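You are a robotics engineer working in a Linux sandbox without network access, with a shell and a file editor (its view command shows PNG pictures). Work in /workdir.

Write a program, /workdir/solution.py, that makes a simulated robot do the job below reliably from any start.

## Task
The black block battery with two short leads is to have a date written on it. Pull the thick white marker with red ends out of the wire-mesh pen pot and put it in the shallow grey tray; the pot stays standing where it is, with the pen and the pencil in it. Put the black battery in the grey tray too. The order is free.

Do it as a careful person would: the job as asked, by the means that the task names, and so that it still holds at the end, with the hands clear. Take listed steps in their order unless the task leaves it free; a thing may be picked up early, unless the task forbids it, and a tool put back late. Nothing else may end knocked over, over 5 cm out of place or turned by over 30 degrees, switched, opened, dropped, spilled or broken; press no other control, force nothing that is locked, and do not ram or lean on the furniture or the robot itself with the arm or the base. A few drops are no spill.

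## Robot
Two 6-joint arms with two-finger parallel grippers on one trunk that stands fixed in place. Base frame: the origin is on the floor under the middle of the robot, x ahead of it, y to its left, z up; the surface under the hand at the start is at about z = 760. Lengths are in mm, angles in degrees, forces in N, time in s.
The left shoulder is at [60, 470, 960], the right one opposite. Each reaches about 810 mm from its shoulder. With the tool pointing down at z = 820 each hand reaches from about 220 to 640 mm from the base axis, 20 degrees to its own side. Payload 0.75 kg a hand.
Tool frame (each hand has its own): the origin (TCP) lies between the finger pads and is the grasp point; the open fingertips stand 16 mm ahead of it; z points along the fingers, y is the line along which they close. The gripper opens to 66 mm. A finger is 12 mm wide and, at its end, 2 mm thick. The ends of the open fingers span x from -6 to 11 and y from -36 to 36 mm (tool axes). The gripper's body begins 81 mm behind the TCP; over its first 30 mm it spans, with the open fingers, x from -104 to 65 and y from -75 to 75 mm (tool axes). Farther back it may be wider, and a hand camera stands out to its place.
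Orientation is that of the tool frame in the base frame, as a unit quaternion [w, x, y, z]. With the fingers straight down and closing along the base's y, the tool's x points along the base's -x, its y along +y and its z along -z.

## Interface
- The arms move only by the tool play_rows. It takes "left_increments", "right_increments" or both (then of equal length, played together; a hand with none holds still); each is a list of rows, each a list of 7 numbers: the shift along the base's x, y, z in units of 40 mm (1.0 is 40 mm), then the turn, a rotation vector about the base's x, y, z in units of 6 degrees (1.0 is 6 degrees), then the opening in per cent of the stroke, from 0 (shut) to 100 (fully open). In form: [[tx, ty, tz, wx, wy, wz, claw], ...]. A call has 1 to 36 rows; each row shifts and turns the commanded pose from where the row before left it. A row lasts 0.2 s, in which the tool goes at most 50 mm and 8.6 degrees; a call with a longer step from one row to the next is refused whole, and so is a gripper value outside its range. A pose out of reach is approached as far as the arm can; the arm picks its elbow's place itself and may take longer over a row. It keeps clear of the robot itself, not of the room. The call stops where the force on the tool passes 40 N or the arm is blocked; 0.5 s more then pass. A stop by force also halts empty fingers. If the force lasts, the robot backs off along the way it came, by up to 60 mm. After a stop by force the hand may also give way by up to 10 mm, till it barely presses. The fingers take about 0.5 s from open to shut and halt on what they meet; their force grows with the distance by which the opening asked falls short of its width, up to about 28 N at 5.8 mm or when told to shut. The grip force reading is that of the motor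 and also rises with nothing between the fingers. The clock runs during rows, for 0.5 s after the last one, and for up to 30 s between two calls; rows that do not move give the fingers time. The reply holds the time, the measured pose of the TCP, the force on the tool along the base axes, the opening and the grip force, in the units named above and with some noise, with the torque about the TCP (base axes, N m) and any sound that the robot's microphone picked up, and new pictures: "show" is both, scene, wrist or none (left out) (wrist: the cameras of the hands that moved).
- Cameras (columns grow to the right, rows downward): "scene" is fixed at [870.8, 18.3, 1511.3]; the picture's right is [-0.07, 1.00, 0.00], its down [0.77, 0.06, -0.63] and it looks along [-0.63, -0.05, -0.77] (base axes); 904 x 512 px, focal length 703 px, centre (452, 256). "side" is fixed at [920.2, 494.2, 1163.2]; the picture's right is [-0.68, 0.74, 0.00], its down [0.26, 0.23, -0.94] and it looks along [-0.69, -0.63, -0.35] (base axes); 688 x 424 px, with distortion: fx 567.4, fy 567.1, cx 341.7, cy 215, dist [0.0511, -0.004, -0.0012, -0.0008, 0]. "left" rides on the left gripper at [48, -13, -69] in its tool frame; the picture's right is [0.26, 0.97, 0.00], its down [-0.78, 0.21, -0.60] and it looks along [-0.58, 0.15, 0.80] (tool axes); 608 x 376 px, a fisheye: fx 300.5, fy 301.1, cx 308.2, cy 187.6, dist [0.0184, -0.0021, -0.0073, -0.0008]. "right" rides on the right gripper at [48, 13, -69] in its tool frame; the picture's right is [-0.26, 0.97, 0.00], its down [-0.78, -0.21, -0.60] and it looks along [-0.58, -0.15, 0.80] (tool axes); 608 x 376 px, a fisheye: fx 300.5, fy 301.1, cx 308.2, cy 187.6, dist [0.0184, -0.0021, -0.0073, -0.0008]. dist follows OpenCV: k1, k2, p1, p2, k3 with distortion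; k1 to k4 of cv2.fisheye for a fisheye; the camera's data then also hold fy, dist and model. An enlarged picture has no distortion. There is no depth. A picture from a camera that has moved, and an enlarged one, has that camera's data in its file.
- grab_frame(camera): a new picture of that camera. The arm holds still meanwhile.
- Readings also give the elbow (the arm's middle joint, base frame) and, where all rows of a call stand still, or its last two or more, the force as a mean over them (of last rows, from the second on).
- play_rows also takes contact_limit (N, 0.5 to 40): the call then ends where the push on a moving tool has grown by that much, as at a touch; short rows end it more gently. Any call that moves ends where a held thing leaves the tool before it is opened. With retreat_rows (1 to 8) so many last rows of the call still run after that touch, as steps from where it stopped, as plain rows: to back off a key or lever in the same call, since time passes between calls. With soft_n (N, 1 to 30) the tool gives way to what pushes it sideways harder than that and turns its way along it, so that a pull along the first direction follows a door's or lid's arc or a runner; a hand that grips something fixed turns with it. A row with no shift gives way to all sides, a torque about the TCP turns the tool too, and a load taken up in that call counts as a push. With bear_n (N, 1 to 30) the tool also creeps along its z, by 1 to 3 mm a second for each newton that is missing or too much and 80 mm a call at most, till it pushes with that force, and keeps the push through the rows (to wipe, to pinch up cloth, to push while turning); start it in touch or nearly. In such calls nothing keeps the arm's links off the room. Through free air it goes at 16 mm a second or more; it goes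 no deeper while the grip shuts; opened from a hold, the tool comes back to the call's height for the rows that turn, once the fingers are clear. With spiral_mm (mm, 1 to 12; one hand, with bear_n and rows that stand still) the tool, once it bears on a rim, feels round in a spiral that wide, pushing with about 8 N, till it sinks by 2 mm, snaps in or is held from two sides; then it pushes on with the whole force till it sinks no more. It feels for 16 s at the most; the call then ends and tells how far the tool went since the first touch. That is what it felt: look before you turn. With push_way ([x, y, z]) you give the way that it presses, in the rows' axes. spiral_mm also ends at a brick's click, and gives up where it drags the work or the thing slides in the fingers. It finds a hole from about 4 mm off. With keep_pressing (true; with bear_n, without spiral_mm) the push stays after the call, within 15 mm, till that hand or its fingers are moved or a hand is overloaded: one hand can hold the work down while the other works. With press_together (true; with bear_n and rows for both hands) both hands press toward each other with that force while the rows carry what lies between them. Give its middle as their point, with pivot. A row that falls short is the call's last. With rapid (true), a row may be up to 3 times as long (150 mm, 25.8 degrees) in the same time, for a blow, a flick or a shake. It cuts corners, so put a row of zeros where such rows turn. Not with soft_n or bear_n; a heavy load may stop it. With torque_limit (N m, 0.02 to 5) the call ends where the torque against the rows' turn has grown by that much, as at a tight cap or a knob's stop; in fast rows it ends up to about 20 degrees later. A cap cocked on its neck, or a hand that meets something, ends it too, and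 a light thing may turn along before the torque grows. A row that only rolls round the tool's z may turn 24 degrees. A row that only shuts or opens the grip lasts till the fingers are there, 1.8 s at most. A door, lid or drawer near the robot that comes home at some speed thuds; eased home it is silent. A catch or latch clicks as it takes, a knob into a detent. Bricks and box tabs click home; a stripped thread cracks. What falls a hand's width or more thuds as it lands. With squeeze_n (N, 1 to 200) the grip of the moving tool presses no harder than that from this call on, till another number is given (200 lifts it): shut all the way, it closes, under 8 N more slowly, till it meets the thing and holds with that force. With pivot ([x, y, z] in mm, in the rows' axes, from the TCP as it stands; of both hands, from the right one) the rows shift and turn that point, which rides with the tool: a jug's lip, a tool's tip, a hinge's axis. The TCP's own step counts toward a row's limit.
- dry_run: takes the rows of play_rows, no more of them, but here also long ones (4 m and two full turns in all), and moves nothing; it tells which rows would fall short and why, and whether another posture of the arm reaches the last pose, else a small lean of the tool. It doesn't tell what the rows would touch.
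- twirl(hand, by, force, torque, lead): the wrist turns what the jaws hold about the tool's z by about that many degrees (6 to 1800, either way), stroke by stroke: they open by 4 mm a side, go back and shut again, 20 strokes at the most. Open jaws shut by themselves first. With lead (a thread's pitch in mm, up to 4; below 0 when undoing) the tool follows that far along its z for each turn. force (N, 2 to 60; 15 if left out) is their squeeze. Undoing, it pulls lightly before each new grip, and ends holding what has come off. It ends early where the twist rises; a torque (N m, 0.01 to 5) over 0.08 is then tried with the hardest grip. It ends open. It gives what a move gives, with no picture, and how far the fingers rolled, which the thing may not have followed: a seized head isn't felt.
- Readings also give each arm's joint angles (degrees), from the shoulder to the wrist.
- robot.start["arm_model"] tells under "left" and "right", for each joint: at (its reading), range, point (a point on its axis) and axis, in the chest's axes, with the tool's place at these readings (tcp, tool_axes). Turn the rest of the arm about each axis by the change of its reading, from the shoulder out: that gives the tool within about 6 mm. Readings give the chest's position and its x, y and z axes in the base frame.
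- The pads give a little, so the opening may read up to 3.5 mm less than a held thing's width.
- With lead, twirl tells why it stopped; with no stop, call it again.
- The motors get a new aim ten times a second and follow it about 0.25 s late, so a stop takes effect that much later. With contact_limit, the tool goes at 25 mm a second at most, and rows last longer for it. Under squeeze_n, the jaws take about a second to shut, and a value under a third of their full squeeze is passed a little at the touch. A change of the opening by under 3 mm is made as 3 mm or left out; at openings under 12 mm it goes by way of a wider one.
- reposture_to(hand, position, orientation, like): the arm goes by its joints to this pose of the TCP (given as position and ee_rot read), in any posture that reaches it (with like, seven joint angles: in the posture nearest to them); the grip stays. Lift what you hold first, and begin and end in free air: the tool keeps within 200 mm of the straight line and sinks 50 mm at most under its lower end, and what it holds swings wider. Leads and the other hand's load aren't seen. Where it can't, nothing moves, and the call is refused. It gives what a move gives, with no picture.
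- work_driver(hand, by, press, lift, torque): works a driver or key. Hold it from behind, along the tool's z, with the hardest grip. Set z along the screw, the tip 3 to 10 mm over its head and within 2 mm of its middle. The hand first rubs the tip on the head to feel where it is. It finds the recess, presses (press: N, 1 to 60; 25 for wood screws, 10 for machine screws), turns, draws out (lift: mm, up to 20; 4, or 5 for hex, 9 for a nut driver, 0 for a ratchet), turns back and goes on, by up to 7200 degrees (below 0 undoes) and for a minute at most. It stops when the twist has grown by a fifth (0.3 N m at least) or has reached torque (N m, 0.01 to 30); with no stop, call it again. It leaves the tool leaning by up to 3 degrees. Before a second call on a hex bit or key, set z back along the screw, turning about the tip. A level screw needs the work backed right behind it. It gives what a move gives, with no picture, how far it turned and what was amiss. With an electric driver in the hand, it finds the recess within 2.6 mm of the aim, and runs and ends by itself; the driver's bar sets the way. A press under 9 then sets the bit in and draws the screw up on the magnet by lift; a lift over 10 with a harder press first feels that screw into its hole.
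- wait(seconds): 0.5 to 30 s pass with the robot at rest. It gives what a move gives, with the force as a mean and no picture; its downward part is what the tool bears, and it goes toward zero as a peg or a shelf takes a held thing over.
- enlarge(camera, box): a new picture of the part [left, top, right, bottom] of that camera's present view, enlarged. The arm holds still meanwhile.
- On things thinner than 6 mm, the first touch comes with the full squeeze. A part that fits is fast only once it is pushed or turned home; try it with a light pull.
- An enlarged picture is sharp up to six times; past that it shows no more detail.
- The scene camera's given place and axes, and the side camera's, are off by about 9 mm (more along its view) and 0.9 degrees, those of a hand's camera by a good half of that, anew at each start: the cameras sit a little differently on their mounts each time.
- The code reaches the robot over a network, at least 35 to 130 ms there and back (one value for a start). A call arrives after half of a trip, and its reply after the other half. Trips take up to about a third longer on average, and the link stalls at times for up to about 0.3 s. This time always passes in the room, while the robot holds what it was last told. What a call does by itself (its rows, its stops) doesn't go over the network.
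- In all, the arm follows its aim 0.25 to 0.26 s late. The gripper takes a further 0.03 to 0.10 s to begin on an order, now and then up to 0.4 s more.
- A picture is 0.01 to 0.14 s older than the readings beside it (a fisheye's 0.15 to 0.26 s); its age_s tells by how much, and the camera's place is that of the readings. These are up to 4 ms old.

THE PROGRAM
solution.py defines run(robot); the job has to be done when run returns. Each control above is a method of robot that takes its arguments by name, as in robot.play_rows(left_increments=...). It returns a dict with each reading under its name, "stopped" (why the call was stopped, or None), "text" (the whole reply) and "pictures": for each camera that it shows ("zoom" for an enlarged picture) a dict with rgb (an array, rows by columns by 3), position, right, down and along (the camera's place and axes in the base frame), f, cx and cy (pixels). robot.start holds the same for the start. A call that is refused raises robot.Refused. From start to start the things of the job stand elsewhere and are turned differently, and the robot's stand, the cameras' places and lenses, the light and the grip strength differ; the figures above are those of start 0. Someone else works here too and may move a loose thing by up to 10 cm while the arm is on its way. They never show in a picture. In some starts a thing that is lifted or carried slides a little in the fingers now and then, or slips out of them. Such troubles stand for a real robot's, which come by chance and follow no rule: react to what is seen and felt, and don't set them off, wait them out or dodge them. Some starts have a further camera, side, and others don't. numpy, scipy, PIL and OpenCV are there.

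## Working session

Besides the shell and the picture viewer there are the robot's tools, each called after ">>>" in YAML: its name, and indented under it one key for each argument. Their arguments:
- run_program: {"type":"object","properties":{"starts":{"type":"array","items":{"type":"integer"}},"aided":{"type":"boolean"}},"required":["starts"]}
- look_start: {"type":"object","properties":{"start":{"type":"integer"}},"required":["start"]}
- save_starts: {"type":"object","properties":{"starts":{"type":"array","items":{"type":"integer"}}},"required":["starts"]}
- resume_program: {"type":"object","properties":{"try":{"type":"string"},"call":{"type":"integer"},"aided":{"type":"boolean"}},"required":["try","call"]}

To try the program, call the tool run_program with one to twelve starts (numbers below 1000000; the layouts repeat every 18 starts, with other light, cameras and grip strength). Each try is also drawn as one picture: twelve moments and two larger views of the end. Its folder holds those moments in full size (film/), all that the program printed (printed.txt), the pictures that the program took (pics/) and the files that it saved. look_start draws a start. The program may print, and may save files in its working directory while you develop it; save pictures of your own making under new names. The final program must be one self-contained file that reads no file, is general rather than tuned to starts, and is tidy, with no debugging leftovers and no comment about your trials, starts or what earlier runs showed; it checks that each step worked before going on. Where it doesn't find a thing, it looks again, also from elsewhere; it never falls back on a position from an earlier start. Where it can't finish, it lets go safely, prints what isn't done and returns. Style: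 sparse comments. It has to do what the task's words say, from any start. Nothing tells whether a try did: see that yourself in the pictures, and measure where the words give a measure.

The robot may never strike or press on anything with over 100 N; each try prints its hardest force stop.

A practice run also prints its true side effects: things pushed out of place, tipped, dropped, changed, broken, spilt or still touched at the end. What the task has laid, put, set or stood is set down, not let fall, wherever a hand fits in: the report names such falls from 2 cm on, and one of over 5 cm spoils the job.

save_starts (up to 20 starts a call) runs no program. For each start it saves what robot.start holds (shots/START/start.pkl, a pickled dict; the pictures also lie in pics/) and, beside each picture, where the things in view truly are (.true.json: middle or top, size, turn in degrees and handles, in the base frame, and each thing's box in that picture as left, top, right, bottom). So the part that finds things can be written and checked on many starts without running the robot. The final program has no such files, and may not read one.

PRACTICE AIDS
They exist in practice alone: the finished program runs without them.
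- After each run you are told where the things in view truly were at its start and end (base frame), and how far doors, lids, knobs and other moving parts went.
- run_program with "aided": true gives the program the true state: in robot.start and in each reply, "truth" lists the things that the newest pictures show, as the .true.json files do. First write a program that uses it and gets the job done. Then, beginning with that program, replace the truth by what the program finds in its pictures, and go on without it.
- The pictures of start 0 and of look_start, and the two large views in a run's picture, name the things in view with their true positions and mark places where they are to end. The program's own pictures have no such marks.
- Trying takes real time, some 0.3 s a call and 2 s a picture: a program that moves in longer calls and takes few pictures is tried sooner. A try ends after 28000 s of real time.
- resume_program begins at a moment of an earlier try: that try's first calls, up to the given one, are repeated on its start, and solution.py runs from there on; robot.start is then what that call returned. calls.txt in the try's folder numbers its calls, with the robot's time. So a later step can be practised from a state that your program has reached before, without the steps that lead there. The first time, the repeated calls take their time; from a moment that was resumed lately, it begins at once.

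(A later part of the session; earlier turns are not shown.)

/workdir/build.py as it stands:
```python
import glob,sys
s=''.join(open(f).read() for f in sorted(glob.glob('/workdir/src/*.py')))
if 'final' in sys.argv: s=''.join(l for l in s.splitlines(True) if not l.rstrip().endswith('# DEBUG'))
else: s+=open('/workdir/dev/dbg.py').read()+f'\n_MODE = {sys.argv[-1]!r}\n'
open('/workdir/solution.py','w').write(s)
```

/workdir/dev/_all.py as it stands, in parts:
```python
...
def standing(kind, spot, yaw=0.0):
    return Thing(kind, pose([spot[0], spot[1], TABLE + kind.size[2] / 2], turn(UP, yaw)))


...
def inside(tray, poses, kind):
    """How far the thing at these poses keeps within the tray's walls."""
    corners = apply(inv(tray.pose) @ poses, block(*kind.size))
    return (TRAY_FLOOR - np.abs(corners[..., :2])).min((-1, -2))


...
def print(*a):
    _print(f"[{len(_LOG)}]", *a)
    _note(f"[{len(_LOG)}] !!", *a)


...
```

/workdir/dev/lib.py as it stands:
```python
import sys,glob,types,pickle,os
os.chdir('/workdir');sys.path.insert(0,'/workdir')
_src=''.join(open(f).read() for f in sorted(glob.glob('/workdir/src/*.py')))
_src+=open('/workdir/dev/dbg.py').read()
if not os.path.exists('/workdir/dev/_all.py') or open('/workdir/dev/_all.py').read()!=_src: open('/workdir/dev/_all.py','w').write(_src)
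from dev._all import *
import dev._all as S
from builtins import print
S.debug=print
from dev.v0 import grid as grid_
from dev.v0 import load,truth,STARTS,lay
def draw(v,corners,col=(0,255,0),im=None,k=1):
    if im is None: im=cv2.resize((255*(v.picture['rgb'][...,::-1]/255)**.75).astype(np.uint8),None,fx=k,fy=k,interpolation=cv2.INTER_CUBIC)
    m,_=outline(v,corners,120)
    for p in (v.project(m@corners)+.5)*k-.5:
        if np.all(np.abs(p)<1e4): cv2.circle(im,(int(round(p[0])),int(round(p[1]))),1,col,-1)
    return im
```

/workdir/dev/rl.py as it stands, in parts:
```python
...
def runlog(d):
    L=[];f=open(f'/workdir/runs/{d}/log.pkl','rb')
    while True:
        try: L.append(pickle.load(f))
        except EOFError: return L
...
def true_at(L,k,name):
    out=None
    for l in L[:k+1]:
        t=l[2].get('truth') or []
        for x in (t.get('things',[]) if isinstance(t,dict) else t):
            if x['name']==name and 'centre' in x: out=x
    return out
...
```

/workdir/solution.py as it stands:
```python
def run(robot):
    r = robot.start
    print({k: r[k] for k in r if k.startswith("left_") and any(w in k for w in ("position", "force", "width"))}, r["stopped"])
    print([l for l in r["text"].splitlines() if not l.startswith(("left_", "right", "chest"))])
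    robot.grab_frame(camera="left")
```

>>> resume_program:
  try: "023_start31010"
  call: 69

```text
start 31010: the program ran to its end; ended at 154 s after 1 calls; force stops 0; side effects: torch battery is still touched; picture: runs/029_start31010/film.png
truly, at the start (base frame, mm): marker pen middle [422.0, -83.0, 831.0], turned 17.0 degrees; parts tray top [410.0, 135.0, 764.0], turned -50.0 degrees; torch battery middle [390.0, -196.0, 770.0], turned -157.0 degrees; pencil middle [448.0, -116.0, 849.0], turned 151.0 degrees; pen middle [419.0, -128.0, 835.0], turned 92.0 degrees; parts tray middle [410.0, 135.0, 772.0], turned -50.0 degrees; pen pot middle [420.0, -100.0, 809.0], turned -90.0 degrees; torch tail cap middle [570.0, 220.0, 844.0], turned -90.0 degrees; pocket torch switch middle [555.0, 220.0, 802.0], slid to -0.0 (shut 0.0, open 6.0); pocket torch middle [570.0, 220.0, 798.0], turned -90.0 degrees; treble knob middle [549.0, 52.0, 771.0], turned to 50.0 degrees (shut -135.0, open 135.0); torch reflector middle [611.0, -257.0, 777.0], turned -58.0 degrees; stylus middle [520.0, -400.0, 764.0], turned 75.0 degrees; bass knob middle [554.0, 33.0, 771.0], turned to -0.0 degrees (shut -135.0, open 135.0); volume knob middle [558.0, 14.0, 771.0], turned to 70.0 degrees (shut 0.0, open 270.0); black lamp wire middle [639.0, -237.0, 782.0]
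truly, at the end (base frame, mm): marker pen middle [422.0, -83.0, 831.0], turned 17.0 degrees; parts tray top [410.0, 135.0, 764.0], turned -50.0 degrees; torch battery middle [413.0, 181.0, 776.0], turned 42.0 degrees; parts tray middle [410.0, 135.0, 772.0], turned -50.0 degrees; pocket torch switch middle [555.0, 220.0, 802.0], slid to -0.0 (shut 0.0, open 6.0); pocket torch middle [570.0, 220.0, 798.0], turned -90.0 degrees; torch tail cap middle [570.0, 220.0, 844.0], turned -90.0 degrees; treble knob middle [549.0, 52.0, 771.0], turned to 50.0 degrees (shut -135.0, open 135.0); bass knob middle [554.0, 33.0, 771.0], turned to -0.0 degrees (shut -135.0, open 135.0); volume knob middle [558.0, 14.0, 771.0], turned to 70.0 degrees (shut 0.0, open 270.0); amplifier middle [607.0, 45.0, 770.0], turned 103.0 degrees; amplifier power plug middle [663.0, 81.0, 770.0], turned 103.0 degrees; cell tester middle [610.0, 355.0, 776.0], turned -90.0 degrees; pen pot middle [420.0, -100.0, 809.0], turned -90.0 degrees; cell tester sliding contact middle [590.0, 395.0, 790.0], slid to 0.0 (shut 0.0, open 12.0); pencil middle [448.0, -116.0, 849.0], turned 151.0 degrees
truly, parts that move: pocket torch switch slides from 0 (shut) to 6 (open) mm: -0 at the start, -0 to -0 on the way, -0 at the end; treble knob turns from -135 (shut) to 135 (open) degrees: 50 at the start, 50 to 50 on the way, 50 at the end; bass knob turns from -135 (shut) to 135 (open) degrees: -0 at the start, -0 to -0 on the way, -0 at the end; volume knob turns from 0 (shut) to 270 (open) degrees: 70 at the start, 70 to 70 on the way, 70 at the end; red clip jaw turns from 0 (shut) to 14 (open) degrees: -0 at the start, -0 to -0 on the way, -0 at the end; cell tester sliding contact slides from 0 (shut) to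 12 (open) mm: 0 at the start, 0 to 0 on the way, 0 at the end
{'left_position': [416.9, 170.4, 799.2], 'left_force': [-5.0, 5.1, 8.6], 'left_mean force': [-3.31, 3.22, 7.85], 'left_gripper_width': 20.9, 'left_finger_force': 33.4} None
['time: 153.7', "left joints allow a turn about the tool's z of: [260.0, -90.0]"]
```

>>> resume_program:
  try: "023_start31004"
  call: 87

```text
start 31004: the program ran to its end; ended at 179 s after 1 calls; force stops 0; side effects: torch battery is still touched; picture: runs/030_start31004/film.png
truly, at the start (base frame, mm): marker pen middle [472.0, -83.0, 831.0], turned 17.0 degrees; parts tray top [393.0, 167.0, 764.0], turned 136.0 degrees; torch battery middle [383.0, -153.0, 770.0], turned -136.0 degrees; pen middle [469.0, -128.0, 835.0], turned 92.0 degrees; pencil middle [498.0, -116.0, 849.0], turned 151.0 degrees; pen pot middle [470.0, -100.0, 809.0], turned -90.0 degrees; parts tray middle [393.0, 167.0, 772.0], turned 136.0 degrees; torch tail cap middle [620.0, 220.0, 844.0], turned -90.0 degrees; pocket torch switch middle [605.0, 220.0, 802.0], slid to -0.0 (shut 0.0, open 6.0); treble knob middle [599.0, 52.0, 771.0], turned to 50.0 degrees (shut -135.0, open 135.0); bass knob middle [604.0, 33.0, 771.0], turned to -0.0 degrees (shut -135.0, open 135.0); pocket torch middle [620.0, 220.0, 798.0], turned -90.0 degrees; volume knob middle [608.0, 14.0, 771.0], turned to 70.0 degrees (shut 0.0, open 270.0); phone middle [651.0, -63.0, 764.0], turned -78.0 degrees; amplifier middle [657.0, 45.0, 770.0], turned 103.0 degrees; torch reflector middle [661.0, -257.0, 777.0], turned -58.0 degrees
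truly, at the end (base frame, mm): marker pen middle [472.0, -83.0, 831.0], turned 17.0 degrees; parts tray top [393.0, 167.0, 764.0], turned 136.0 degrees; torch battery middle [357.0, 156.0, 777.0], turned -139.0 degrees; parts tray middle [393.0, 167.0, 772.0], turned 136.0 degrees; pocket torch switch middle [605.0, 220.0, 802.0], slid to -0.0 (shut 0.0, open 6.0); pocket torch middle [620.0, 220.0, 798.0], turned -90.0 degrees; treble knob middle [599.0, 52.0, 771.0], turned to 50.0 degrees (shut -135.0, open 135.0); torch tail cap middle [620.0, 220.0, 844.0], turned -90.0 degrees; bass knob middle [604.0, 33.0, 771.0], turned to -0.0 degrees (shut -135.0, open 135.0); pen pot middle [470.0, -100.0, 809.0], turned -90.0 degrees; volume knob middle [608.0, 14.0, 771.0], turned to 70.0 degrees (shut 0.0, open 270.0); pen middle [469.0, -128.0, 835.0], turned 92.0 degrees; pencil middle [498.0, -116.0, 849.0], turned 151.0 degrees; amplifier middle [657.0, 45.0, 770.0], turned 103.0 degrees; cell tester middle [660.0, 355.0, 776.0], turned -90.0 degrees; cell tester sliding contact middle [640.0, 395.0, 790.0], slid to 0.0 (shut 0.0, open 12.0)
truly, parts that move: pocket torch switch slides from 0 (shut) to 6 (open) mm: -0 at the start, -0 to -0 on the way, -0 at the end; treble knob turns from -135 (shut) to 135 (open) degrees: 50 at the start, 50 to 50 on the way, 50 at the end; bass knob turns from -135 (shut) to 135 (open) degrees: -0 at the start, -0 to -0 on the way, -0 at the end; volume knob turns from 0 (shut) to 270 (open) degrees: 70 at the start, 70 to 70 on the way, 70 at the end; red clip jaw turns from 0 (shut) to 14 (open) degrees: -0 at the start, -0 to -0 on the way, -0 at the end; cell tester sliding contact slides from 0 (shut) to 12 (open) mm: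 0 at the start, 0 to 0 on the way, 0 at the end
{'left_position': [359.4, 176.3, 797.0], 'left_force': [0.3, -0.5, 8.0], 'left_mean force': [1.68, -1.64, 7.71], 'left_gripper_width': 21.0, 'left_finger_force': 27.9} None
['time: 178.5', "left joints allow a turn about the tool's z of: [250.0, -90.0]"]
```

```bash
cd /workdir; python build.py; python - <<'EOF'
import cv2,numpy as np,glob
fs=['runs/023_start31005/pics/058_left.png','runs/023_start31005/pics/067_left.png',sorted(glob.glob('runs/028_start31005/pics/*left.png'))[-1],
'runs/023_start31010/pics/083_left.png',sorted(glob.glob('runs/029_start31010/pics/*left.png'))[-1],sorted(glob.glob('runs/030_start31004/pics/*left.png'))[-1]]
ims=[]
for f in fs:
    im=cv2.imread(f);o=np.uint8(255*(im/255)**.7);cv2.putText(o,f[5:],(5,20),0,.6,(0,255,0),2);ims.append(cv2.resize(o,None,fx=.8,fy=.8,interpolation=cv2.INTER_AREA))
cv2.imwrite('v/sh.png',np.vstack([np.hstack(ims[:3]),np.hstack(ims[3:])]))
EOF
```

```text
(no output)
```

View /workdir/v/sh.png

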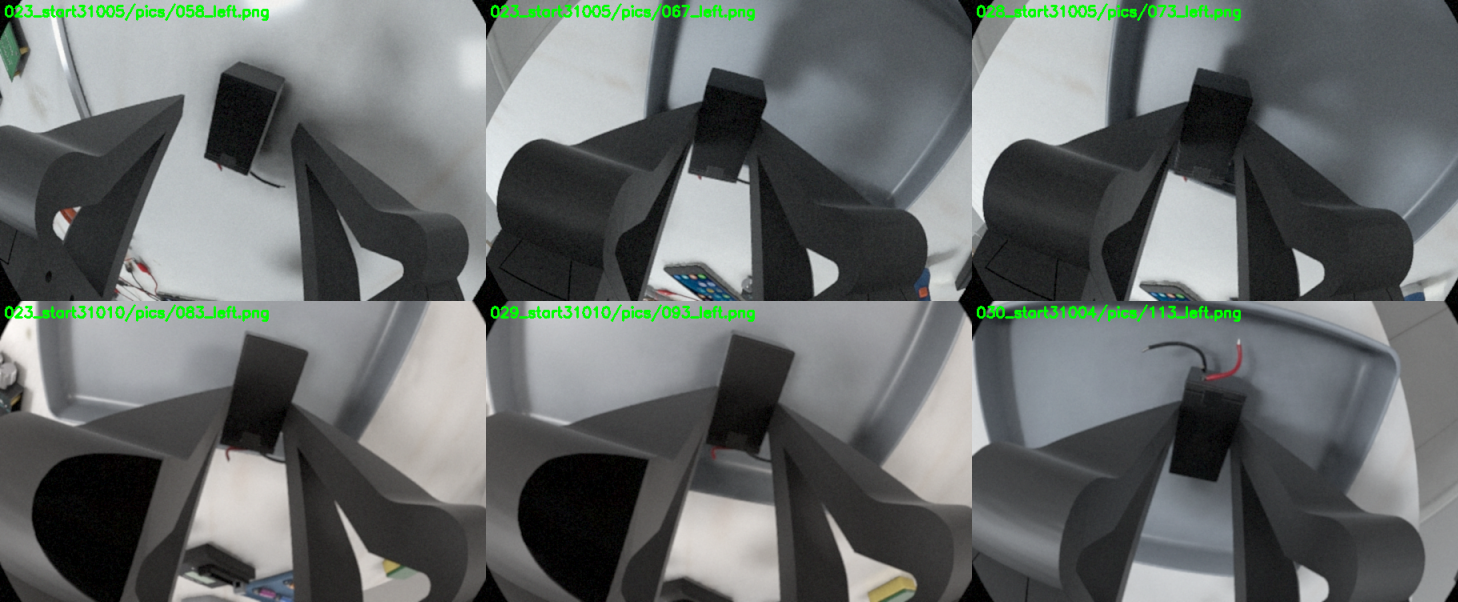

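```bash
cd /workdir; cat dev/rl.py | head -40; cat > dev/e19.py <<'EOF'
from rl import *
import glob,re
out=[]
for b in sys.argv[1:]:
  for p in sorted(glob.glob(f'/workdir/runs/{b}_start*')):
    d=p.split('/')[-1]
    try: L=runlog(d)
    except Exception: continue
    k=len(L)-1
    try:
        t=true_at(L,k,'parts tray');T=standing(TRAY,t['centre'],t['yaw']);row=[d[:3]+'_'+d[9:],int(d[9:])%18]
        for kd,n in ((BATTERY,'torch battery'),(MARKER,'marker pen')):
            x=true_at(L,k,n);X=standing(kd,x['centre'],x['yaw']);row+=[round(float(inside(T,X.pose,kd))),(inv(T.pose)@X.pose)[:2,3].round().astype(int).tolist(),round(x['centre'][2])]
        out.append(row)
    except Exception as e: print(d,e)
for c in (2,5):
    print('margins',sorted(r[c] for r in out))
    for r in sorted(out,key=lambda r:r[c])[:5]: print(r)
print('z',sorted({r[4] for r in out}),sorted({r[7] for r in out}))
EOF
OMP_NUM_THREADS=1 python dev/e19.py 018 019 020 021 022 024
```

```text
from lib import *
import json,glob
def runlog(d):
    L=[];f=open(f'/workdir/runs/{d}/log.pkl','rb')
    while True:
        try: L.append(pickle.load(f))
        except EOFError: return L
def pic(d,L,k,c=None):
    P=L[k][2]['pictures'];c=c or list(P)[0];p=dict(P[c]);n=sum(c in l[2]['pictures'] for l in L[:k]);p['rgb']=cv2.imread(sorted(glob.glob(f'/workdir/runs/{d}/pics/*_{c}.png'))[n])[...,::-1].copy();return p
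def overlay(v,things,w=600):
    im=np.uint8(255*np.clip(v.picture['rgb']/v.white.mean()*.8,0,1)**.8)[...,::-1].copy();im[~v.free]//=2;im[~v.free,0]+=60
    k=w/im.shape[1];im=cv2.resize(im,None,fx=k,fy=k,interpolation=cv2.INTER_AREA)
    for t,col in zip(things,[(0,255,0),(0,0,255),(255,0,0),(0,255,255)]*5):
      for part in t.kind.parts or ([red_end(apply(inv(t.pose),v.eye[None])[0],*e) for e in (CAP,PLUG)] if t.kind is MARKER else []):
        c=apply(t.pose,part);m,_=outline(v,c,50)
        for p in (v.project(m@c)+.5)*k-.5:
            if np.abs(p).max()<1e4: cv2.circle(im,(int(round(p[0])),int(round(p[1]))),1,col,-1)
    return im
import re
class FakeRobot:
    Refused=RuntimeError
    def __init__(s,d):
        s.d=d;s.L=runlog(d);s.start=s.reply(0)
    def reply(s,k):
        r=dict(s.L[k][2]);r['pictures']={c:pic(s.d,s.L,k,c) for c in r['pictures']};return r
    def play_rows(s,**a): return s.reply(s.k)
def looks(d,side=None):
    """replays the hand pictures of a run: yields call, arm, view"""
    R=FakeRobot(d);arms={s:Arm(R,s) for s in('left','right')};S.trace=lambda *a:0;dbg=S.debug
    for k,l in enumerate(R.L):
        if l[0]=='play_rows' and l[2]['pictures']:
            c=list(l[2]['pictures'])[0]
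            if side and c!=side: continue
            R.k=k;S.debug=lambda *a:0;v=arms[c].look();S.debug=dbg;yield k,arms[c],v
def true_at(L,k,name):
    out=None
    for l in L[:k+1]:
        t=l[2].get('truth') or []
        for x in (t.get('things',[]) if isinstance(t,dict) else t):
            if x['name']==name and 'centre' in x: out=x
margins [11, 13, 13, 15, 15, 15, 17, 19, 20, 20, 20, 20, 21, 21, 22, 22, 23, 24, 24, 24, 25, 25, 25, 25, 25, 26, 26, 27, 29, 29, 30, 30, 31, 32, 33, 33, 33, 33, 33, 34, 35, 36, 37, 37, 37, 39, 40, 43, 45, 49]
['022_251', 17, 11, [2, 38], 774, 4, [-25, -34], 774]
['021_231', 15, 13, [-52, 38], 774, 26, [-3, -7], 774]
['021_233', 17, 13, [-49, -41], 774, 29, [0, 22], 774]
['018_215', 17, 15, [-2, 41], 774, 23, [6, -16], 774]
['020_227', 11, 15, [-11, -36], 774, 25, [-4, 24], 774]
margins [-614, -230, -210, -189, -1, 2, 4, 7, 9, 9, 11, 12, 12, 14, 15, 15, 16, 16, 16, 18, 19, 19, 19, 20, 20, 21, 21, 22, 22, 22, 23, 23, 23, 24, 24, 24, 25, 25, 25, 25, 26, 26, 26, 27, 27, 27, 27, 29, 29, 30]
['019_223', 7, 43, [41, 7], 774, -614, [643, -113], 8]
['019_218', 2, 37, [39, -12], 774, -230, [35, 234], 768]
['018_216', 0, 20, [4, -30], 774, -210, [-86, 230], 768]
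['019_222', 6, 49, [-8, 2], 774, -189, [191, -212], 769]
['019_221', 5, 26, [0, -24], 774, -1, [32, 38], 774]
z [774] [8, 768, 769, 772, 773, 774, 780]
```

```bash
cd /workdir; python build.py final; md5sum solution.py final_023.py runs/023_start31000/solution.py
```

```text
f59c9f68d1dd537f78ac612f0c454d67  solution.py
f59c9f68d1dd537f78ac612f0c454d67  final_023.py
f59c9f68d1dd537f78ac612f0c454d67  runs/023_start31000/solution.py
```

>>> run_program:
  starts: [31012,31013,31014,31015,31016,31017,482113,650821,733904,128457,915366,274590]
  aided: false

```text
start 31012: the program ran to its end; ended at 200 s after 103 calls; force stops 0; side effects: none; picture: runs/031_start31012/film.png
truly, at the start (base frame, mm): marker pen middle [522.0, 16.0, 831.0], turned 17.0 degrees; parts tray top [406.0, 203.0, 764.0], turned -132.0 degrees; torch battery middle [411.0, -168.0, 770.0], turned -174.0 degrees; parts tray middle [406.0, 203.0, 772.0], turned -132.0 degrees; torch tail cap middle [670.0, 320.0, 844.0], turned -90.0 degrees; pen middle [519.0, -28.0, 835.0], turned 92.0 degrees; pencil middle [548.0, -16.0, 849.0], turned 151.0 degrees; pen pot middle [520.0, 0.0, 809.0], turned -90.0 degrees; pocket torch middle [670.0, 320.0, 798.0], turned -90.0 degrees; treble knob middle [649.0, 152.0, 771.0], turned to 50.0 degrees (shut -135.0, open 135.0); bass knob middle [654.0, 133.0, 771.0], turned to -0.0 degrees (shut -135.0, open 135.0); volume knob middle [658.0, 114.0, 771.0], turned to 70.0 degrees (shut 0.0, open 270.0); amplifier middle [707.0, 145.0, 770.0], turned 102.0 degrees; cell tester sliding contact middle [690.0, 495.0, 790.0], slid to 0.0 (shut 0.0, open 12.0); cell tester middle [710.0, 455.0, 776.0], turned -90.0 degrees
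truly, at the end (base frame, mm): marker pen middle [429.0, 200.0, 774.0], turned -128.0 degrees; parts tray top [406.0, 203.0, 764.0], turned -132.0 degrees; torch battery middle [355.0, 196.0, 774.0], turned 136.0 degrees; sponge middle [470.0, 700.0, 776.0]; block battery middle [605.0, -479.0, 768.0], turned 82.0 degrees
truly, parts that move: treble knob turns from -135 (shut) to 135 (open) degrees: 50 at the start, 50 to 50 on the way, 50 at the end; bass knob turns from -135 (shut) to 135 (open) degrees: -0 at the start, -0 to -0 on the way, -0 at the end; volume knob turns from 0 (shut) to 270 (open) degrees: 70 at the start, 70 to 70 on the way, 70 at the end; cell tester sliding contact slides from 0 (shut) to 12 (open) mm: 0 at the start, 0 to 0 on the way, 0 at the end; red clip jaw turns from 0 (shut) to 14 (open) degrees: -0 at the start, -0 to -0 on the way, -0 at the end; pocket torch switch slides from 0 (shut) to 6 (open) mm: -0 at the start, -0 to -0 on the way, -0 at the end
Trying again: the battery is not before the fingers
Both lie in the tray.

start 31013: the program ran to its end; ended at 140 s after 66 calls; force stops 0; side effects: none; picture: runs/031_start31013/film.png
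truly, at the start (base frame, mm): marker pen middle [472.0, -33.0, 831.0], turned 17.0 degrees; parts tray top [432.0, 163.0, 764.0], turned -115.0 degrees; torch battery middle [387.0, -124.0, 770.0], turned -73.0 degrees; pen middle [469.0, -78.0, 835.0], turned 92.0 degrees; pencil middle [498.0, -66.0, 849.0], turned 151.0 degrees; pen pot middle [470.0, -50.0, 809.0], turned -90.0 degrees; parts tray middle [432.0, 163.0, 772.0], turned -115.0 degrees; stylus middle [570.0, -350.0, 764.0], turned 75.0 degrees; torch reflector middle [661.0, -207.0, 777.0], turned -58.0 degrees; treble knob middle [599.0, 102.0, 771.0], turned to 50.0 degrees (shut -135.0, open 135.0); torch tail cap middle [620.0, 270.0, 844.0], turned -90.0 degrees; volume knob middle [608.0, 64.0, 771.0], turned to 70.0 degrees (shut 0.0, open 270.0); bass knob middle [604.0, 83.0, 771.0], turned to -0.0 degrees (shut -135.0, open 135.0)
truly, at the end (base frame, mm): marker pen middle [446.0, 161.0, 774.0], turned 60.0 degrees; parts tray top [429.0, 166.0, 764.0], turned -116.0 degrees; torch battery middle [409.0, 239.0, 780.0], turned 87.0 degrees; sponge middle [420.0, 650.0, 776.0]; block battery middle [555.0, -529.0, 768.0], turned 82.0 degrees; red probe middle [612.0, -566.0, 765.0], turned 90.0 degrees; stylus middle [570.0, -350.0, 764.0], turned 75.0 degrees
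truly, parts that move: treble knob turns from -135 (shut) to 135 (open) degrees: 50 at the start, 50 to 50 on the way, 50 at the end; volume knob turns from 0 (shut) to 270 (open) degrees: 70 at the start, 70 to 70 on the way, 70 at the end; bass knob turns from -135 (shut) to 135 (open) degrees: -0 at the start, -0 to -0 on the way, -0 at the end; cell tester sliding contact slides from 0 (shut) to 12 (open) mm: 0 at the start, 0 to 0 on the way, 0 at the end; red clip jaw turns from 0 (shut) to 14 (open) degrees: -0 at the start, -0 to -0 on the way, -0 at the end; pocket torch switch slides from 0 (shut) to 6 (open) mm: -0 at the start, -0 to -0 on the way, -0 at the end
Both lie in the tray.

start 31014: the program ran to its end; ended at 201 s after 93 calls; force stops 0; side effects: none; picture: runs/031_start31014/film.png
truly, at the start (base frame, mm): marker pen middle [472.0, -33.0, 831.0], turned 17.0 degrees; parts tray top [439.0, 168.0, 764.0], turned 7.0 degrees; torch battery middle [502.0, -193.0, 770.0], turned -13.0 degrees; parts tray middle [439.0, 168.0, 772.0], turned 7.0 degrees; pen middle [469.0, -78.0, 835.0], turned 92.0 degrees; pencil middle [498.0, -66.0, 849.0], turned 151.0 degrees; pen pot middle [470.0, -50.0, 809.0], turned -90.0 degrees; torch tail cap middle [620.0, 270.0, 844.0], turned -90.0 degrees; pocket torch switch middle [605.0, 270.0, 802.0], slid to -0.0 (shut 0.0, open 6.0); treble knob middle [599.0, 102.0, 771.0], turned to 50.0 degrees (shut -135.0, open 135.0); bass knob middle [604.0, 83.0, 771.0], turned to -0.0 degrees (shut -135.0, open 135.0); volume knob middle [608.0, 64.0, 771.0], turned to 70.0 degrees (shut 0.0, open 270.0); pocket torch middle [620.0, 270.0, 798.0], turned -90.0 degrees; amplifier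 middle [657.0, 95.0, 770.0], turned 103.0 degrees
truly, at the end (base frame, mm): marker pen middle [438.0, 190.0, 774.0], turned 14.0 degrees; parts tray top [438.0, 167.0, 764.0], turned 7.0 degrees; torch battery middle [458.0, 156.0, 774.0], turned 92.0 degrees; sponge middle [420.0, 650.0, 776.0]; stylus middle [570.0, -350.0, 764.0], turned 75.0 degrees; block battery middle [555.0, -529.0, 768.0], turned 82.0 degrees; rechargeable cell middle [605.0, 542.0, 771.0], turned -91.0 degrees; rechargeable cell middle [605.0, 610.0, 771.0], turned -95.0 degrees; pen middle [469.0, -78.0, 835.0], turned 92.0 degrees; cell tester sliding contact middle [640.0, 445.0, 790.0], slid to 0.0 (shut 0.0, open 12.0); pencil middle [498.0, -66.0, 849.0], turned 151.0 degrees; cell tray middle [635.0, 575.0, 767.0], turned -90.0 degrees; rechargeable cell middle [661.0, 542.0, 771.0], turned -83.0 degrees
truly, parts that move: pocket torch switch slides from 0 (shut) to 6 (open) mm: -0 at the start, -0 to -0 on the way, -0 at the end; treble knob turns from -135 (shut) to 135 (open) degrees: 50 at the start, 50 to 50 on the way, 50 at the end; bass knob turns from -135 (shut) to 135 (open) degrees: -0 at the start, -0 to -0 on the way, -0 at the end; volume knob turns from 0 (shut) to 270 (open) degrees: 70 at the start, 70 to 70 on the way, 70 at the end; cell tester sliding contact slides from 0 (shut) to 12 (open) mm: 0 at the start, 0 to 0 on the way, 0 at the end; red clip jaw turns from 0 (shut) to 14 (open) degrees: -0 at the start, -0 to -0 on the way, -0 at the end; small black clip jaw turns from 0 (shut) to 14 (open) degrees: -0 at the start, -0 to -0 on the way, -0 at the end; phone power button slides from 0 (shut) to 0 (open) mm: -0 at the start, -0 to -0 on the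 way, -0 at the end
Both lie in the tray.

start 31015: the program ran to its end; ended at 199 s after 100 calls; force stops 0; side effects: none; picture: runs/031_start31015/film.png
truly, at the start (base frame, mm): marker pen middle [522.0, 16.0, 831.0], turned 17.0 degrees; parts tray top [451.0, 217.0, 764.0], turned -99.0 degrees; torch battery middle [449.0, -176.0, 770.0], turned 107.0 degrees; pen middle [519.0, -28.0, 835.0], turned 92.0 degrees; parts tray middle [451.0, 217.0, 772.0], turned -99.0 degrees; pencil middle [548.0, -16.0, 849.0], turned 151.0 degrees; pen pot middle [520.0, 0.0, 809.0], turned -90.0 degrees; torch tail cap middle [670.0, 320.0, 844.0], turned -90.0 degrees; pocket torch switch middle [655.0, 320.0, 802.0], slid to -0.0 (shut 0.0, open 6.0); treble knob middle [649.0, 152.0, 771.0], turned to 50.0 degrees (shut -135.0, open 135.0); bass knob middle [654.0, 133.0, 771.0], turned to -0.0 degrees (shut -135.0, open 135.0); volume knob middle [658.0, 114.0, 771.0], turned to 70.0 degrees (shut 0.0, open 270.0); pocket torch middle [670.0, 320.0, 798.0], turned -90.0 degrees; stylus middle [620.0, -301.0, 764.0], turned 75.0 degrees; amplifier middle [707.0, 145.0, 770.0], turned 102.0 degrees
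truly, at the end (base frame, mm): marker pen middle [434.0, 221.0, 774.0], turned -104.0 degrees; parts tray top [453.0, 216.0, 764.0], turned -100.0 degrees; torch battery middle [464.0, 181.0, 774.0], turned 173.0 degrees; sponge middle [470.0, 700.0, 776.0]; parts tray middle [453.0, 216.0, 772.0], turned -100.0 degrees; rechargeable cell middle [655.0, 592.0, 771.0], turned -91.0 degrees; stylus middle [620.0, -301.0, 764.0], turned 75.0 degrees
truly, parts that move: pocket torch switch slides from 0 (shut) to 6 (open) mm: -0 at the start, -0 to -0 on the way, -0 at the end; treble knob turns from -135 (shut) to 135 (open) degrees: 50 at the start, 50 to 50 on the way, 50 at the end; bass knob turns from -135 (shut) to 135 (open) degrees: -0 at the start, -0 to -0 on the way, -0 at the end; volume knob turns from 0 (shut) to 270 (open) degrees: 70 at the start, 70 to 70 on the way, 70 at the end; red clip jaw turns from 0 (shut) to 14 (open) degrees: -0 at the start, -0 to -0 on the way, -0 at the end; cell tester sliding contact slides from 0 (shut) to 12 (open) mm: 0 at the start, 0 to 0 on the way, 0 at the end
Both lie in the tray.

start 31016: the program ran to its end; ended at 134 s after 66 calls; force stops 0; side effects: none; picture: runs/031_start31016/film.png
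truly, at the start (base frame, mm): marker pen middle [472.0, -34.0, 831.0], turned 17.0 degrees; parts tray top [389.0, 122.0, 764.0], turned -102.0 degrees; torch battery middle [385.0, -205.0, 770.0], turned 159.0 degrees; parts tray middle [389.0, 122.0, 772.0], turned -102.0 degrees; pencil middle [498.0, -66.0, 849.0], turned 151.0 degrees; pen middle [469.0, -78.0, 835.0], turned 92.0 degrees; pen pot middle [470.0, -50.0, 809.0], turned -90.0 degrees; treble knob middle [599.0, 102.0, 771.0], turned to 50.0 degrees (shut -135.0, open 135.0); bass knob middle [604.0, 83.0, 771.0], turned to -0.0 degrees (shut -135.0, open 135.0); torch tail cap middle [620.0, 270.0, 844.0], turned -90.0 degrees; volume knob middle [608.0, 64.0, 771.0], turned to 70.0 degrees (shut 0.0, open 270.0); pocket torch switch middle [605.0, 270.0, 802.0], slid to -0.0 (shut 0.0, open 6.0); pocket torch middle [620.0, 270.0, 798.0], turned -90.0 degrees; amplifier middle [657.0, 95.0, 770.0], turned 102.0 degrees; phone middle [651.0, -14.0, 764.0], turned -78.0 degrees; stylus middle [570.0, -351.0, 764.0], turned 75.0 degrees
truly, at the end (base frame, mm): marker pen middle [421.0, 113.0, 774.0], turned -94.0 degrees; parts tray top [391.0, 120.0, 764.0], turned -102.0 degrees; torch battery middle [368.0, 85.0, 774.0], turned -100.0 degrees; sponge middle [420.0, 650.0, 776.0]; stylus middle [570.0, -351.0, 764.0], turned 75.0 degrees; block battery middle [555.0, -529.0, 768.0], turned 82.0 degrees; pen middle [469.0, -78.0, 835.0], turned 92.0 degrees; pencil middle [498.0, -66.0, 849.0], turned 151.0 degrees; circuit board middle [655.0, -445.0, 767.0], turned -84.0 degrees; red probe middle [612.0, -566.0, 765.0], turned 90.0 degrees
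truly, parts that move: treble knob turns from -135 (shut) to 135 (open) degrees: 50 at the start, 50 to 50 on the way, 50 at the end; bass knob turns from -135 (shut) to 135 (open) degrees: -0 at the start, -0 to -0 on the way, -0 at the end; volume knob turns from 0 (shut) to 270 (open) degrees: 70 at the start, 70 to 70 on the way, 70 at the end; pocket torch switch slides from 0 (shut) to 6 (open) mm: -0 at the start, -0 to -0 on the way, -0 at the end; red clip jaw turns from 0 (shut) to 14 (open) degrees: -0 at the start, -0 to -0 on the way, -0 at the end
Both lie in the tray.

start 31017: the program ran to its end; ended at 192 s after 98 calls; force stops 0; side effects: none; picture: runs/031_start31017/film.png
truly, at the start (base frame, mm): marker pen middle [472.0, -34.0, 831.0], turned 17.0 degrees; parts tray top [383.0, 161.0, 764.0], turned -23.0 degrees; torch battery middle [482.0, -218.0, 770.0], turned 14.0 degrees; pen middle [469.0, -78.0, 835.0], turned 92.0 degrees; pencil middle [498.0, -66.0, 849.0], turned 151.0 degrees; parts tray middle [383.0, 161.0, 772.0], turned -23.0 degrees; pen pot middle [470.0, -50.0, 809.0], turned -90.0 degrees; torch tail cap middle [620.0, 270.0, 844.0], turned -90.0 degrees; pocket torch switch middle [605.0, 270.0, 802.0], slid to -0.0 (shut 0.0, open 6.0); treble knob middle [599.0, 102.0, 771.0], turned to 50.0 degrees (shut -135.0, open 135.0); bass knob middle [604.0, 83.0, 771.0], turned to -0.0 degrees (shut -135.0, open 135.0); volume knob middle [608.0, 64.0, 771.0], turned to 70.0 degrees (shut 0.0, open 270.0); pocket torch middle [620.0, 270.0, 798.0], turned -90.0 degrees; torch reflector middle [661.0, -207.0, 777.0], turned -58.0 degrees; stylus middle [570.0, -351.0, 764.0], turned 75.0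 degrees; phone middle [651.0, -14.0, 764.0], turned -78.0 degrees
truly, at the end (base frame, mm): marker pen middle [380.0, 157.0, 774.0], turned -21.0 degrees; parts tray top [381.0, 166.0, 764.0], turned -24.0 degrees; torch battery middle [425.0, 181.0, 774.0], turned -111.0 degrees; sponge middle [420.0, 650.0, 776.0]; stylus middle [570.0, -351.0, 764.0], turned 75.0 degrees; rechargeable cell middle [605.0, 542.0, 771.0], turned -91.0 degrees; rechargeable cell middle [605.0, 610.0, 771.0], turned -95.0 degrees; pen middle [469.0, -78.0, 835.0], turned 92.0 degrees; cell tester sliding contact middle [640.0, 445.0, 790.0], slid to 0.0 (shut 0.0, open 12.0); cell tray middle [635.0, 575.0, 767.0], turned -90.0 degrees; pencil middle [498.0, -66.0, 849.0], turned 151.0 degrees; rechargeable cell middle [661.0, 542.0, 771.0], turned -83.0 degrees; torch tail cap middle [620.0, 270.0, 844.0], turned -90.0 degrees; rechargeable cell middle [661.0, 610.0, 771.0], turned -87.0 degrees
truly, parts that move: pocket torch switch slides from 0 (shut) to 6 (open) mm: -0 at the start, -0 to -0 on the way, -0 at the end; treble knob turns from -135 (shut) to 135 (open) degrees: 50 at the start, 50 to 50 on the way, 50 at the end; bass knob turns from -135 (shut) to 135 (open) degrees: -0 at the start, -0 to -0 on the way, -0 at the end; volume knob turns from 0 (shut) to 270 (open) degrees: 70 at the start, 70 to 70 on the way, 70 at the end; cell tester sliding contact slides from 0 (shut) to 12 (open) mm: 0 at the start, 0 to 0 on the way, 0 at the end; red clip jaw turns from 0 (shut) to 14 (open) degrees: -0 at the start, -0 to -0 on the way, -0 at the end; torch slide switch slides from 0 (shut) to 4 (open) mm: 0 at the start, 0 to 0 on the way, 0 at the end
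Both lie in the tray.

start 482113: the program ran to its end; ended at 194 s after 92 calls; force stops 0; side effects: none; picture: runs/031_start482113/film.png
truly, at the start (base frame, mm): marker pen middle [522.0, 16.0, 831.0], turned 17.0 degrees; parts tray top [451.0, 217.0, 764.0], turned -99.0 degrees; torch battery middle [449.0, -176.0, 770.0], turned 107.0 degrees; parts tray middle [451.0, 217.0, 772.0], turned -99.0 degrees; pen middle [519.0, -28.0, 835.0], turned 92.0 degrees; pencil middle [548.0, -16.0, 849.0], turned 151.0 degrees; pen pot middle [520.0, 0.0, 809.0], turned -90.0 degrees; torch tail cap middle [670.0, 320.0, 844.0], turned -90.0 degrees; pocket torch switch middle [655.0, 320.0, 802.0], slid to -0.0 (shut 0.0, open 6.0); treble knob middle [649.0, 152.0, 771.0], turned to 50.0 degrees (shut -135.0, open 135.0); bass knob middle [654.0, 133.0, 771.0], turned to -0.0 degrees (shut -135.0, open 135.0); pocket torch middle [670.0, 320.0, 798.0], turned -90.0 degrees; volume knob middle [658.0, 114.0, 771.0], turned to 70.0 degrees (shut 0.0, open 270.0)
truly, at the end (base frame, mm): marker pen middle [427.0, 229.0, 774.0], turned 89.0 degrees; parts tray top [455.0, 218.0, 764.0], turned -99.0 degrees; torch battery middle [488.0, 253.0, 774.0], turned -12.0 degrees; block battery middle [605.0, -479.0, 768.0], turned 82.0 degrees; stylus middle [620.0, -301.0, 764.0], turned 75.0 degrees
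truly, parts that move: pocket torch switch slides from 0 (shut) to 6 (open) mm: -0 at the start, -0 to -0 on the way, -0 at the end; treble knob turns from -135 (shut) to 135 (open) degrees: 50 at the start, 50 to 50 on the way, 50 at the end; bass knob turns from -135 (shut) to 135 (open) degrees: -0 at the start, -0 to -0 on the way, -0 at the end; volume knob turns from 0 (shut) to 270 (open) degrees: 70 at the start, 70 to 70 on the way, 70 at the end; red clip jaw turns from 0 (shut) to 14 (open) degrees: -0 at the start, -0 to -0 on the way, -0 at the end
Both lie in the tray.

start 650821: the program ran to its end; ended at 138 s after 66 calls; force stops 0; side effects: none; picture: runs/031_start650821/film.png
truly, at the start (base frame, mm): marker pen middle [422.0, -33.0, 831.0], turned 17.0 degrees; parts tray top [326.0, 136.0, 764.0], turned 123.0 degrees; torch battery middle [472.0, -151.0, 770.0], turned -115.0 degrees; pen middle [419.0, -78.0, 835.0], turned 92.0 degrees; pencil middle [448.0, -66.0, 849.0], turned 151.0 degrees; pen pot middle [420.0, -50.0, 809.0], turned -90.0 degrees; parts tray middle [326.0, 136.0, 772.0], turned 123.0 degrees; torch reflector middle [611.0, -207.0, 777.0], turned -58.0 degrees; stylus middle [520.0, -351.0, 764.0], turned 75.0 degrees; volume knob middle [558.0, 64.0, 771.0], turned to 70.0 degrees (shut 0.0, open 270.0); phone middle [601.0, -14.0, 764.0], turned -78.0 degrees; red clip jaw middle [630.0, -129.0, 767.0], turned to -0.0 degrees (shut 0.0, open 14.0); black lamp wire middle [639.0, -187.0, 782.0]; torch tail cap middle [570.0, 270.0, 844.0], turned -90.0 degrees; bass knob middle [554.0, 83.0, 771.0], turned to -0.0 degrees (shut -135.0, open 135.0); red torch lead middle [650.0,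 -156.0, 775.0]
truly, at the end (base frame, mm): marker pen middle [298.0, 121.0, 774.0], turned -68.0 degrees; parts tray top [326.0, 131.0, 764.0], turned 123.0 degrees; torch battery middle [363.0, 109.0, 774.0], turned -144.0 degrees; sponge middle [370.0, 650.0, 776.0]; block battery middle [505.0, -529.0, 768.0], turned 82.0 degrees; stylus middle [520.0, -351.0, 764.0], turned 75.0 degrees; rechargeable cell middle [555.0, 542.0, 771.0], turned -91.0 degrees; cell tester sliding contact middle [590.0, 445.0, 790.0], slid to 0.0 (shut 0.0, open 12.0); torch tail cap middle [570.0, 270.0, 844.0], turned -90.0 degrees; red probe middle [562.0, -566.0, 765.0], turned 90.0 degrees; rechargeable cell middle [555.0, 610.0, 771.0], turned -95.0 degrees; pocket torch switch middle [555.0, 270.0, 802.0], slid to -0.0 (shut 0.0, open 6.0); circuit board middle [605.0, -445.0, 767.0], turned -84.0 degrees; cell tray middle [585.0, 575.0, 767.0], turned -90.0 degrees; cell tester middle [610.0, 405.0, 776.0], turned -90.0 degrees; rechargeable cell middle [611.0, 542.0, 771.0], turned -83.0 degrees
truly, parts that move: volume knob turns from 0 (shut) to 270 (open) degrees: 70 at the start, 70 to 70 on the way, 70 at the end; red clip jaw turns from 0 (shut) to 14 (open) degrees: -0 at the start, -0 to -0 on the way, -0 at the end; bass knob turns from -135 (shut) to 135 (open) degrees: -0 at the start, -0 to -0 on the way, -0 at the end; cell tester sliding contact slides from 0 (shut) to 12 (open) mm: 0 at the start, 0 to 0 on the way, 0 at the end; small black clip jaw turns from 0 (shut) to 14 (open) degrees: -0 at the start, -0 to -0 on the way, -0 at the end; treble knob turns from -135 (shut) to 135 (open) degrees: 50 at the start, 50 to 50 on the way, 50 at the end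; pocket torch switch slides from 0 (shut) to 6 (open) mm: -0 at the start, -0 to -0 on the way, -0 at the end
Both lie in the tray.

start 733904: the program ran to its end; ended at 212 s after 94 calls; force stops 0; side effects: none; picture: runs/031_start733904/film.png
truly, at the start (base frame, mm): marker pen middle [472.0, -84.0, 831.0], turned 17.0 degrees; parts tray top [393.0, 167.0, 764.0], turned 136.0 degrees; torch battery middle [383.0, -154.0, 770.0], turned -136.0 degrees; parts tray middle [393.0, 167.0, 772.0], turned 136.0 degrees; pen middle [469.0, -128.0, 835.0], turned 92.0 degrees; pencil middle [498.0, -116.0, 849.0], turned 151.0 degrees; block battery middle [555.0, -579.0, 768.0], turned 82.0 degrees; pen pot middle [470.0, -100.0, 809.0], turned -90.0 degrees; red probe lead middle [607.0, -798.0, 766.0]; red probe middle [612.0, -616.0, 765.0], turned 90.0 degrees; torch tail cap middle [620.0, 220.0, 844.0], turned -90.0 degrees
truly, at the end (base frame, mm): marker pen middle [415.0, 185.0, 774.0], turned -43.0 degrees; parts tray top [391.0, 168.0, 764.0], turned 136.0 degrees; torch battery middle [386.0, 148.0, 774.0], turned 45.0 degrees; stylus middle [570.0, -401.0, 764.0], turned 75.0 degrees; block battery middle [555.0, -579.0, 768.0], turned 82.0 degrees; pen middle [468.0, -127.0, 835.0], turned 92.0 degrees; pencil middle [497.0, -115.0, 849.0], turned 151.0 degrees; circuit board middle [655.0, -495.0, 767.0], turned -84.0 degrees; red probe middle [612.0, -616.0, 765.0], turned 90.0 degrees
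truly, parts that move: volume knob turns from 0 (shut) to 270 (open) degrees: 70 at the start, 70 to 70 on the way, 70 at the end; bass knob turns from -135 (shut) to 135 (open) degrees: -0 at the start, -0 to -0 on the way, -0 at the end; treble knob turns from -135 (shut) to 135 (open) degrees: 50 at the start, 50 to 50 on the way, 50 at the end; red clip jaw turns from 0 (shut) to 14 (open) degrees: -0 at the start, -0 to -0 on the way, -0 at the end; pocket torch switch slides from 0 (shut) to 6 (open) mm: -0 at the start, -0 to -0 on the way, -0 at the end; cell tester sliding contact slides from 0 (shut) to 12 (open) mm: 0 at the start, 0 to 0 on the way, 0 at the end
Both lie in the tray.

start 128457: the program ran to its end; ended at 225 s after 159 calls; force stops 0; side effects: none; picture: runs/031_start128457/film.png
truly, at the start (base frame, mm): marker pen middle [499.0, 664.0, 831.0], turned 62.0 degrees; parts tray top [272.0, 757.0, 764.0], turned 97.0 degrees; torch battery middle [661.0, 472.0, 770.0], turned 98.0 degrees; parts tray middle [272.0, 757.0, 772.0], turned 97.0 degrees; torch tail cap middle [389.0, 983.0, 844.0], turned -45.0 degrees; pocket torch switch middle [378.0, 972.0, 802.0], slid to -0.0 (shut 0.0, open 6.0); pocket torch middle [389.0, 983.0, 798.0], turned -45.0 degrees; cell tester sliding contact middle [279.0, 1121.0, 790.0], slid to 0.0 (shut 0.0, open 12.0); treble knob middle [493.0, 850.0, 771.0], turned to 50.0 degrees (shut -135.0, open 135.0); cell tester middle [322.0, 1107.0, 776.0], turned -45.0 degrees; bass knob middle [509.0, 839.0, 771.0], turned to -0.0 degrees (shut -135.0, open 135.0); sponge middle [-21.0, 1110.0, 776.0]; pencil middle [540.0, 659.0, 849.0], turned -164.0 degrees; rechargeable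 cell middle [186.0, 1165.0, 771.0], turned -46.0 degrees
truly, at the end (base frame, mm): marker pen middle [273.0, 739.0, 774.0], turned 98.0 degrees; parts tray top [269.0, 755.0, 764.0], turned 97.0 degrees; torch battery middle [750.0, 426.0, 770.0], turned 113.0 degrees; pen middle [528.0, 630.0, 835.0], turned 137.0 degrees; pencil middle [540.0, 659.0, 849.0], turned -164.0 degrees; pen pot middle [509.0, 651.0, 809.0], turned -45.0 degrees
truly, parts that move: pocket torch switch slides from 0 (shut) to 6 (open) mm: -0 at the start, -0 to -0 on the way, -0 at the end; cell tester sliding contact slides from 0 (shut) to 12 (open) mm: 0 at the start, 0 to 0 on the way, 0 at the end; treble knob turns from -135 (shut) to 135 (open) degrees: 50 at the start, 50 to 50 on the way, 50 at the end; bass knob turns from -135 (shut) to 135 (open) degrees: -0 at the start, -0 to -0 on the way, -0 at the end; red clip jaw turns from 0 (shut) to 14 (open) degrees: -0 at the start, -0 to -0 on the way, -0 at the end; volume knob turns from 0 (shut) to 270 (open) degrees: 70 at the start, 70 to 70 on the way, 70 at the end
Trying again: the battery is not before the fingers
Trying again: the battery is out of reach
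Trying again: the battery is out of reach
Trying again: the battery is out of reach
Trying again: the battery is out of reach
Trying again: the battery is out of reach
Trying again: the battery is out of reach
Trying again: the battery is out of reach
Trying again: the battery is out of reach
Trying again: the battery is out of reach
Trying again: the battery is out of reach
Trying again: the battery is out of reach
Trying again: the battery is out of reach
Trying again: the battery is out of reach
Trying again: the battery is out of reach
Not done: the tray does not hold the battery.

start 915366: the program ran to its end; ended at 232 s after 111 calls; force stops 0; side effects: none; picture: runs/031_start915366/film.png
truly, at the start (base frame, mm): marker pen middle [472.0, 16.0, 831.0], turned 17.0 degrees; parts tray top [411.0, 194.0, 764.0], turned -92.0 degrees; torch battery middle [477.0, -130.0, 770.0], turned -4.0 degrees; pen middle [469.0, -28.0, 835.0], turned 92.0 degrees; parts tray middle [411.0, 194.0, 772.0], turned -92.0 degrees; pencil middle [498.0, -16.0, 849.0], turned 151.0 degrees; pen pot middle [470.0, 0.0, 809.0], turned -90.0 degrees; torch tail cap middle [620.0, 320.0, 844.0], turned -90.0 degrees; pocket torch switch middle [605.0, 320.0, 802.0], slid to -0.0 (shut 0.0, open 6.0); treble knob middle [599.0, 152.0, 771.0], turned to 50.0 degrees (shut -135.0, open 135.0); pocket torch middle [620.0, 320.0, 798.0], turned -90.0 degrees; bass knob middle [604.0, 133.0, 771.0], turned to -0.0 degrees (shut -135.0, open 135.0); volume knob middle [608.0, 114.0, 771.0], turned to 70.0 degrees (shut 0.0, open 270.0); amplifier middle [657.0, 145.0, 770.0], turned 102.0 degrees; stylus middle [570.0, -301.0, 764.0], turned 75.0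 degrees; torch reflector middle [661.0, -157.0, 777.0], turned -58.0 degrees
truly, at the end (base frame, mm): marker pen middle [397.0, 149.0, 786.0], turned -93.0 degrees; parts tray top [411.0, 194.0, 764.0], turned -92.0 degrees; torch battery middle [436.0, 198.0, 774.0], turned 170.0 degrees; sponge middle [420.0, 700.0, 776.0]; block battery middle [555.0, -479.0, 768.0], turned 82.0 degrees; stylus middle [570.0, -301.0, 764.0], turned 75.0 degrees; rechargeable cell middle [605.0, 592.0, 771.0], turned -91.0 degrees; cell tester sliding contact middle [640.0, 495.0, 790.0], slid to 0.0 (shut 0.0, open 12.0); rechargeable cell middle [605.0, 660.0, 771.0], turned -95.0 degrees; torch tail cap middle [620.0, 320.0, 844.0], turned -90.0 degrees; red probe middle [612.0, -516.0, 765.0], turned 90.0 degrees; pocket torch switch middle [605.0, 320.0, 802.0], slid to -0.0 (shut 0.0, open 6.0); cell tray middle [635.0, 625.0, 767.0], turned -90.0 degrees
truly, parts that move: pocket torch switch slides from 0 (shut) to 6 (open) mm: -0 at the start, -0 to -0 on the way, -0 at the end; treble knob turns from -135 (shut) to 135 (open) degrees: 50 at the start, 50 to 50 on the way, 50 at the end; bass knob turns from -135 (shut) to 135 (open) degrees: -0 at the start, -0 to -0 on the way, -0 at the end; volume knob turns from 0 (shut) to 270 (open) degrees: 70 at the start, 70 to 70 on the way, 70 at the end; red clip jaw turns from 0 (shut) to 14 (open) degrees: -0 at the start, -0 to -0 on the way, -0 at the end; cell tester sliding contact slides from 0 (shut) to 12 (open) mm: 0 at the start, 0 to 0 on the way, 0 at the end; small black clip jaw turns from 0 (shut) to 14 (open) degrees: -0 at the start, -0 to -0 on the way, -0 at the end; torch slide switch slides from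 0 (shut) to 4 (open) mm: 0 at the start, 0 to 0 on the way, 0 at the end
Trying again: the marker is not where it was seen
Trying again: the tray is not where it was seen
Both lie in the tray.

start 274590: the program ran to its end; ended at 205 s after 101 calls; force stops 0; side effects: none; picture: runs/031_start274590/film.png
truly, at the start (base frame, mm): marker pen middle [472.0, -33.0, 831.0], turned 17.0 degrees; parts tray top [439.0, 168.0, 764.0], turned 7.0 degrees; torch battery middle [502.0, -193.0, 770.0], turned -13.0 degrees; pen middle [469.0, -78.0, 835.0], turned 92.0 degrees; pencil middle [498.0, -66.0, 849.0], turned 151.0 degrees; pen pot middle [470.0, -50.0, 809.0], turned -90.0 degrees; parts tray middle [439.0, 168.0, 772.0], turned 7.0 degrees; torch tail cap middle [620.0, 270.0, 844.0], turned -90.0 degrees; pocket torch switch middle [605.0, 270.0, 802.0], slid to -0.0 (shut 0.0, open 6.0); pocket torch middle [620.0, 270.0, 798.0], turned -90.0 degrees; treble knob middle [599.0, 102.0, 771.0], turned to 50.0 degrees (shut -135.0, open 135.0); bass knob middle [604.0, 83.0, 771.0], turned to -0.0 degrees (shut -135.0, open 135.0); volume knob middle [608.0, 64.0, 771.0], turned to 70.0 degrees (shut 0.0, open 270.0); phone middle [651.0, -13.0, 764.0], turned -78.0 degrees; amplifier middle [657.0, 95.0, 770.0], turned 103.0 degrees; torch reflector middle [661.0, -207.0, 777.0], turned -58.0 degrees
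truly, at the end (base frame, mm): marker pen middle [440.0, 193.0, 774.0], turned 180.0 degrees; parts tray top [439.0, 168.0, 764.0], turned 7.0 degrees; torch battery middle [422.0, 132.0, 774.0], turned -84.0 degrees; sponge middle [420.0, 650.0, 776.0]; block battery middle [555.0, -529.0, 768.0], turned 82.0 degrees; stylus middle [570.0, -350.0, 764.0], turned 75.0 degrees; rechargeable cell middle [605.0, 542.0, 771.0], turned -91.0 degrees; rechargeable cell middle [605.0, 610.0, 771.0], turned -95.0 degrees; red probe middle [612.0, -566.0, 765.0], turned 90.0 degrees; cell tester sliding contact middle [640.0, 445.0, 790.0], slid to 0.0 (shut 0.0, open 12.0); cell tray middle [635.0, 575.0, 767.0], turned -90.0 degrees; circuit board middle [655.0, -445.0, 767.0], turned -84.0 degrees
truly, parts that move: pocket torch switch slides from 0 (shut) to 6 (open) mm: -0 at the start, -0 to -0 on the way, -0 at the end; treble knob turns from -135 (shut) to 135 (open) degrees: 50 at the start, 50 to 50 on the way, 50 at the end; bass knob turns from -135 (shut) to 135 (open) degrees: -0 at the start, -0 to -0 on the way, -0 at the end; volume knob turns from 0 (shut) to 270 (open) degrees: 70 at the start, 70 to 70 on the way, 70 at the end; cell tester sliding contact slides from 0 (shut) to 12 (open) mm: 0 at the start, 0 to 0 on the way, 0 at the end; red clip jaw turns from 0 (shut) to 14 (open) degrees: -0 at the start, -0 to -0 on the way, -0 at the end; torch slide switch slides from 0 (shut) to 4 (open) mm: 0 at the start, 0 to 0 on the way, 0 at the end; phone power button slides from 0 (shut) to 0 (open) mm: -0 at the start, -0 to -0 on the way, -0 at the end
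Trying again: the battery is not before the fingers
Both lie in the tray.
```

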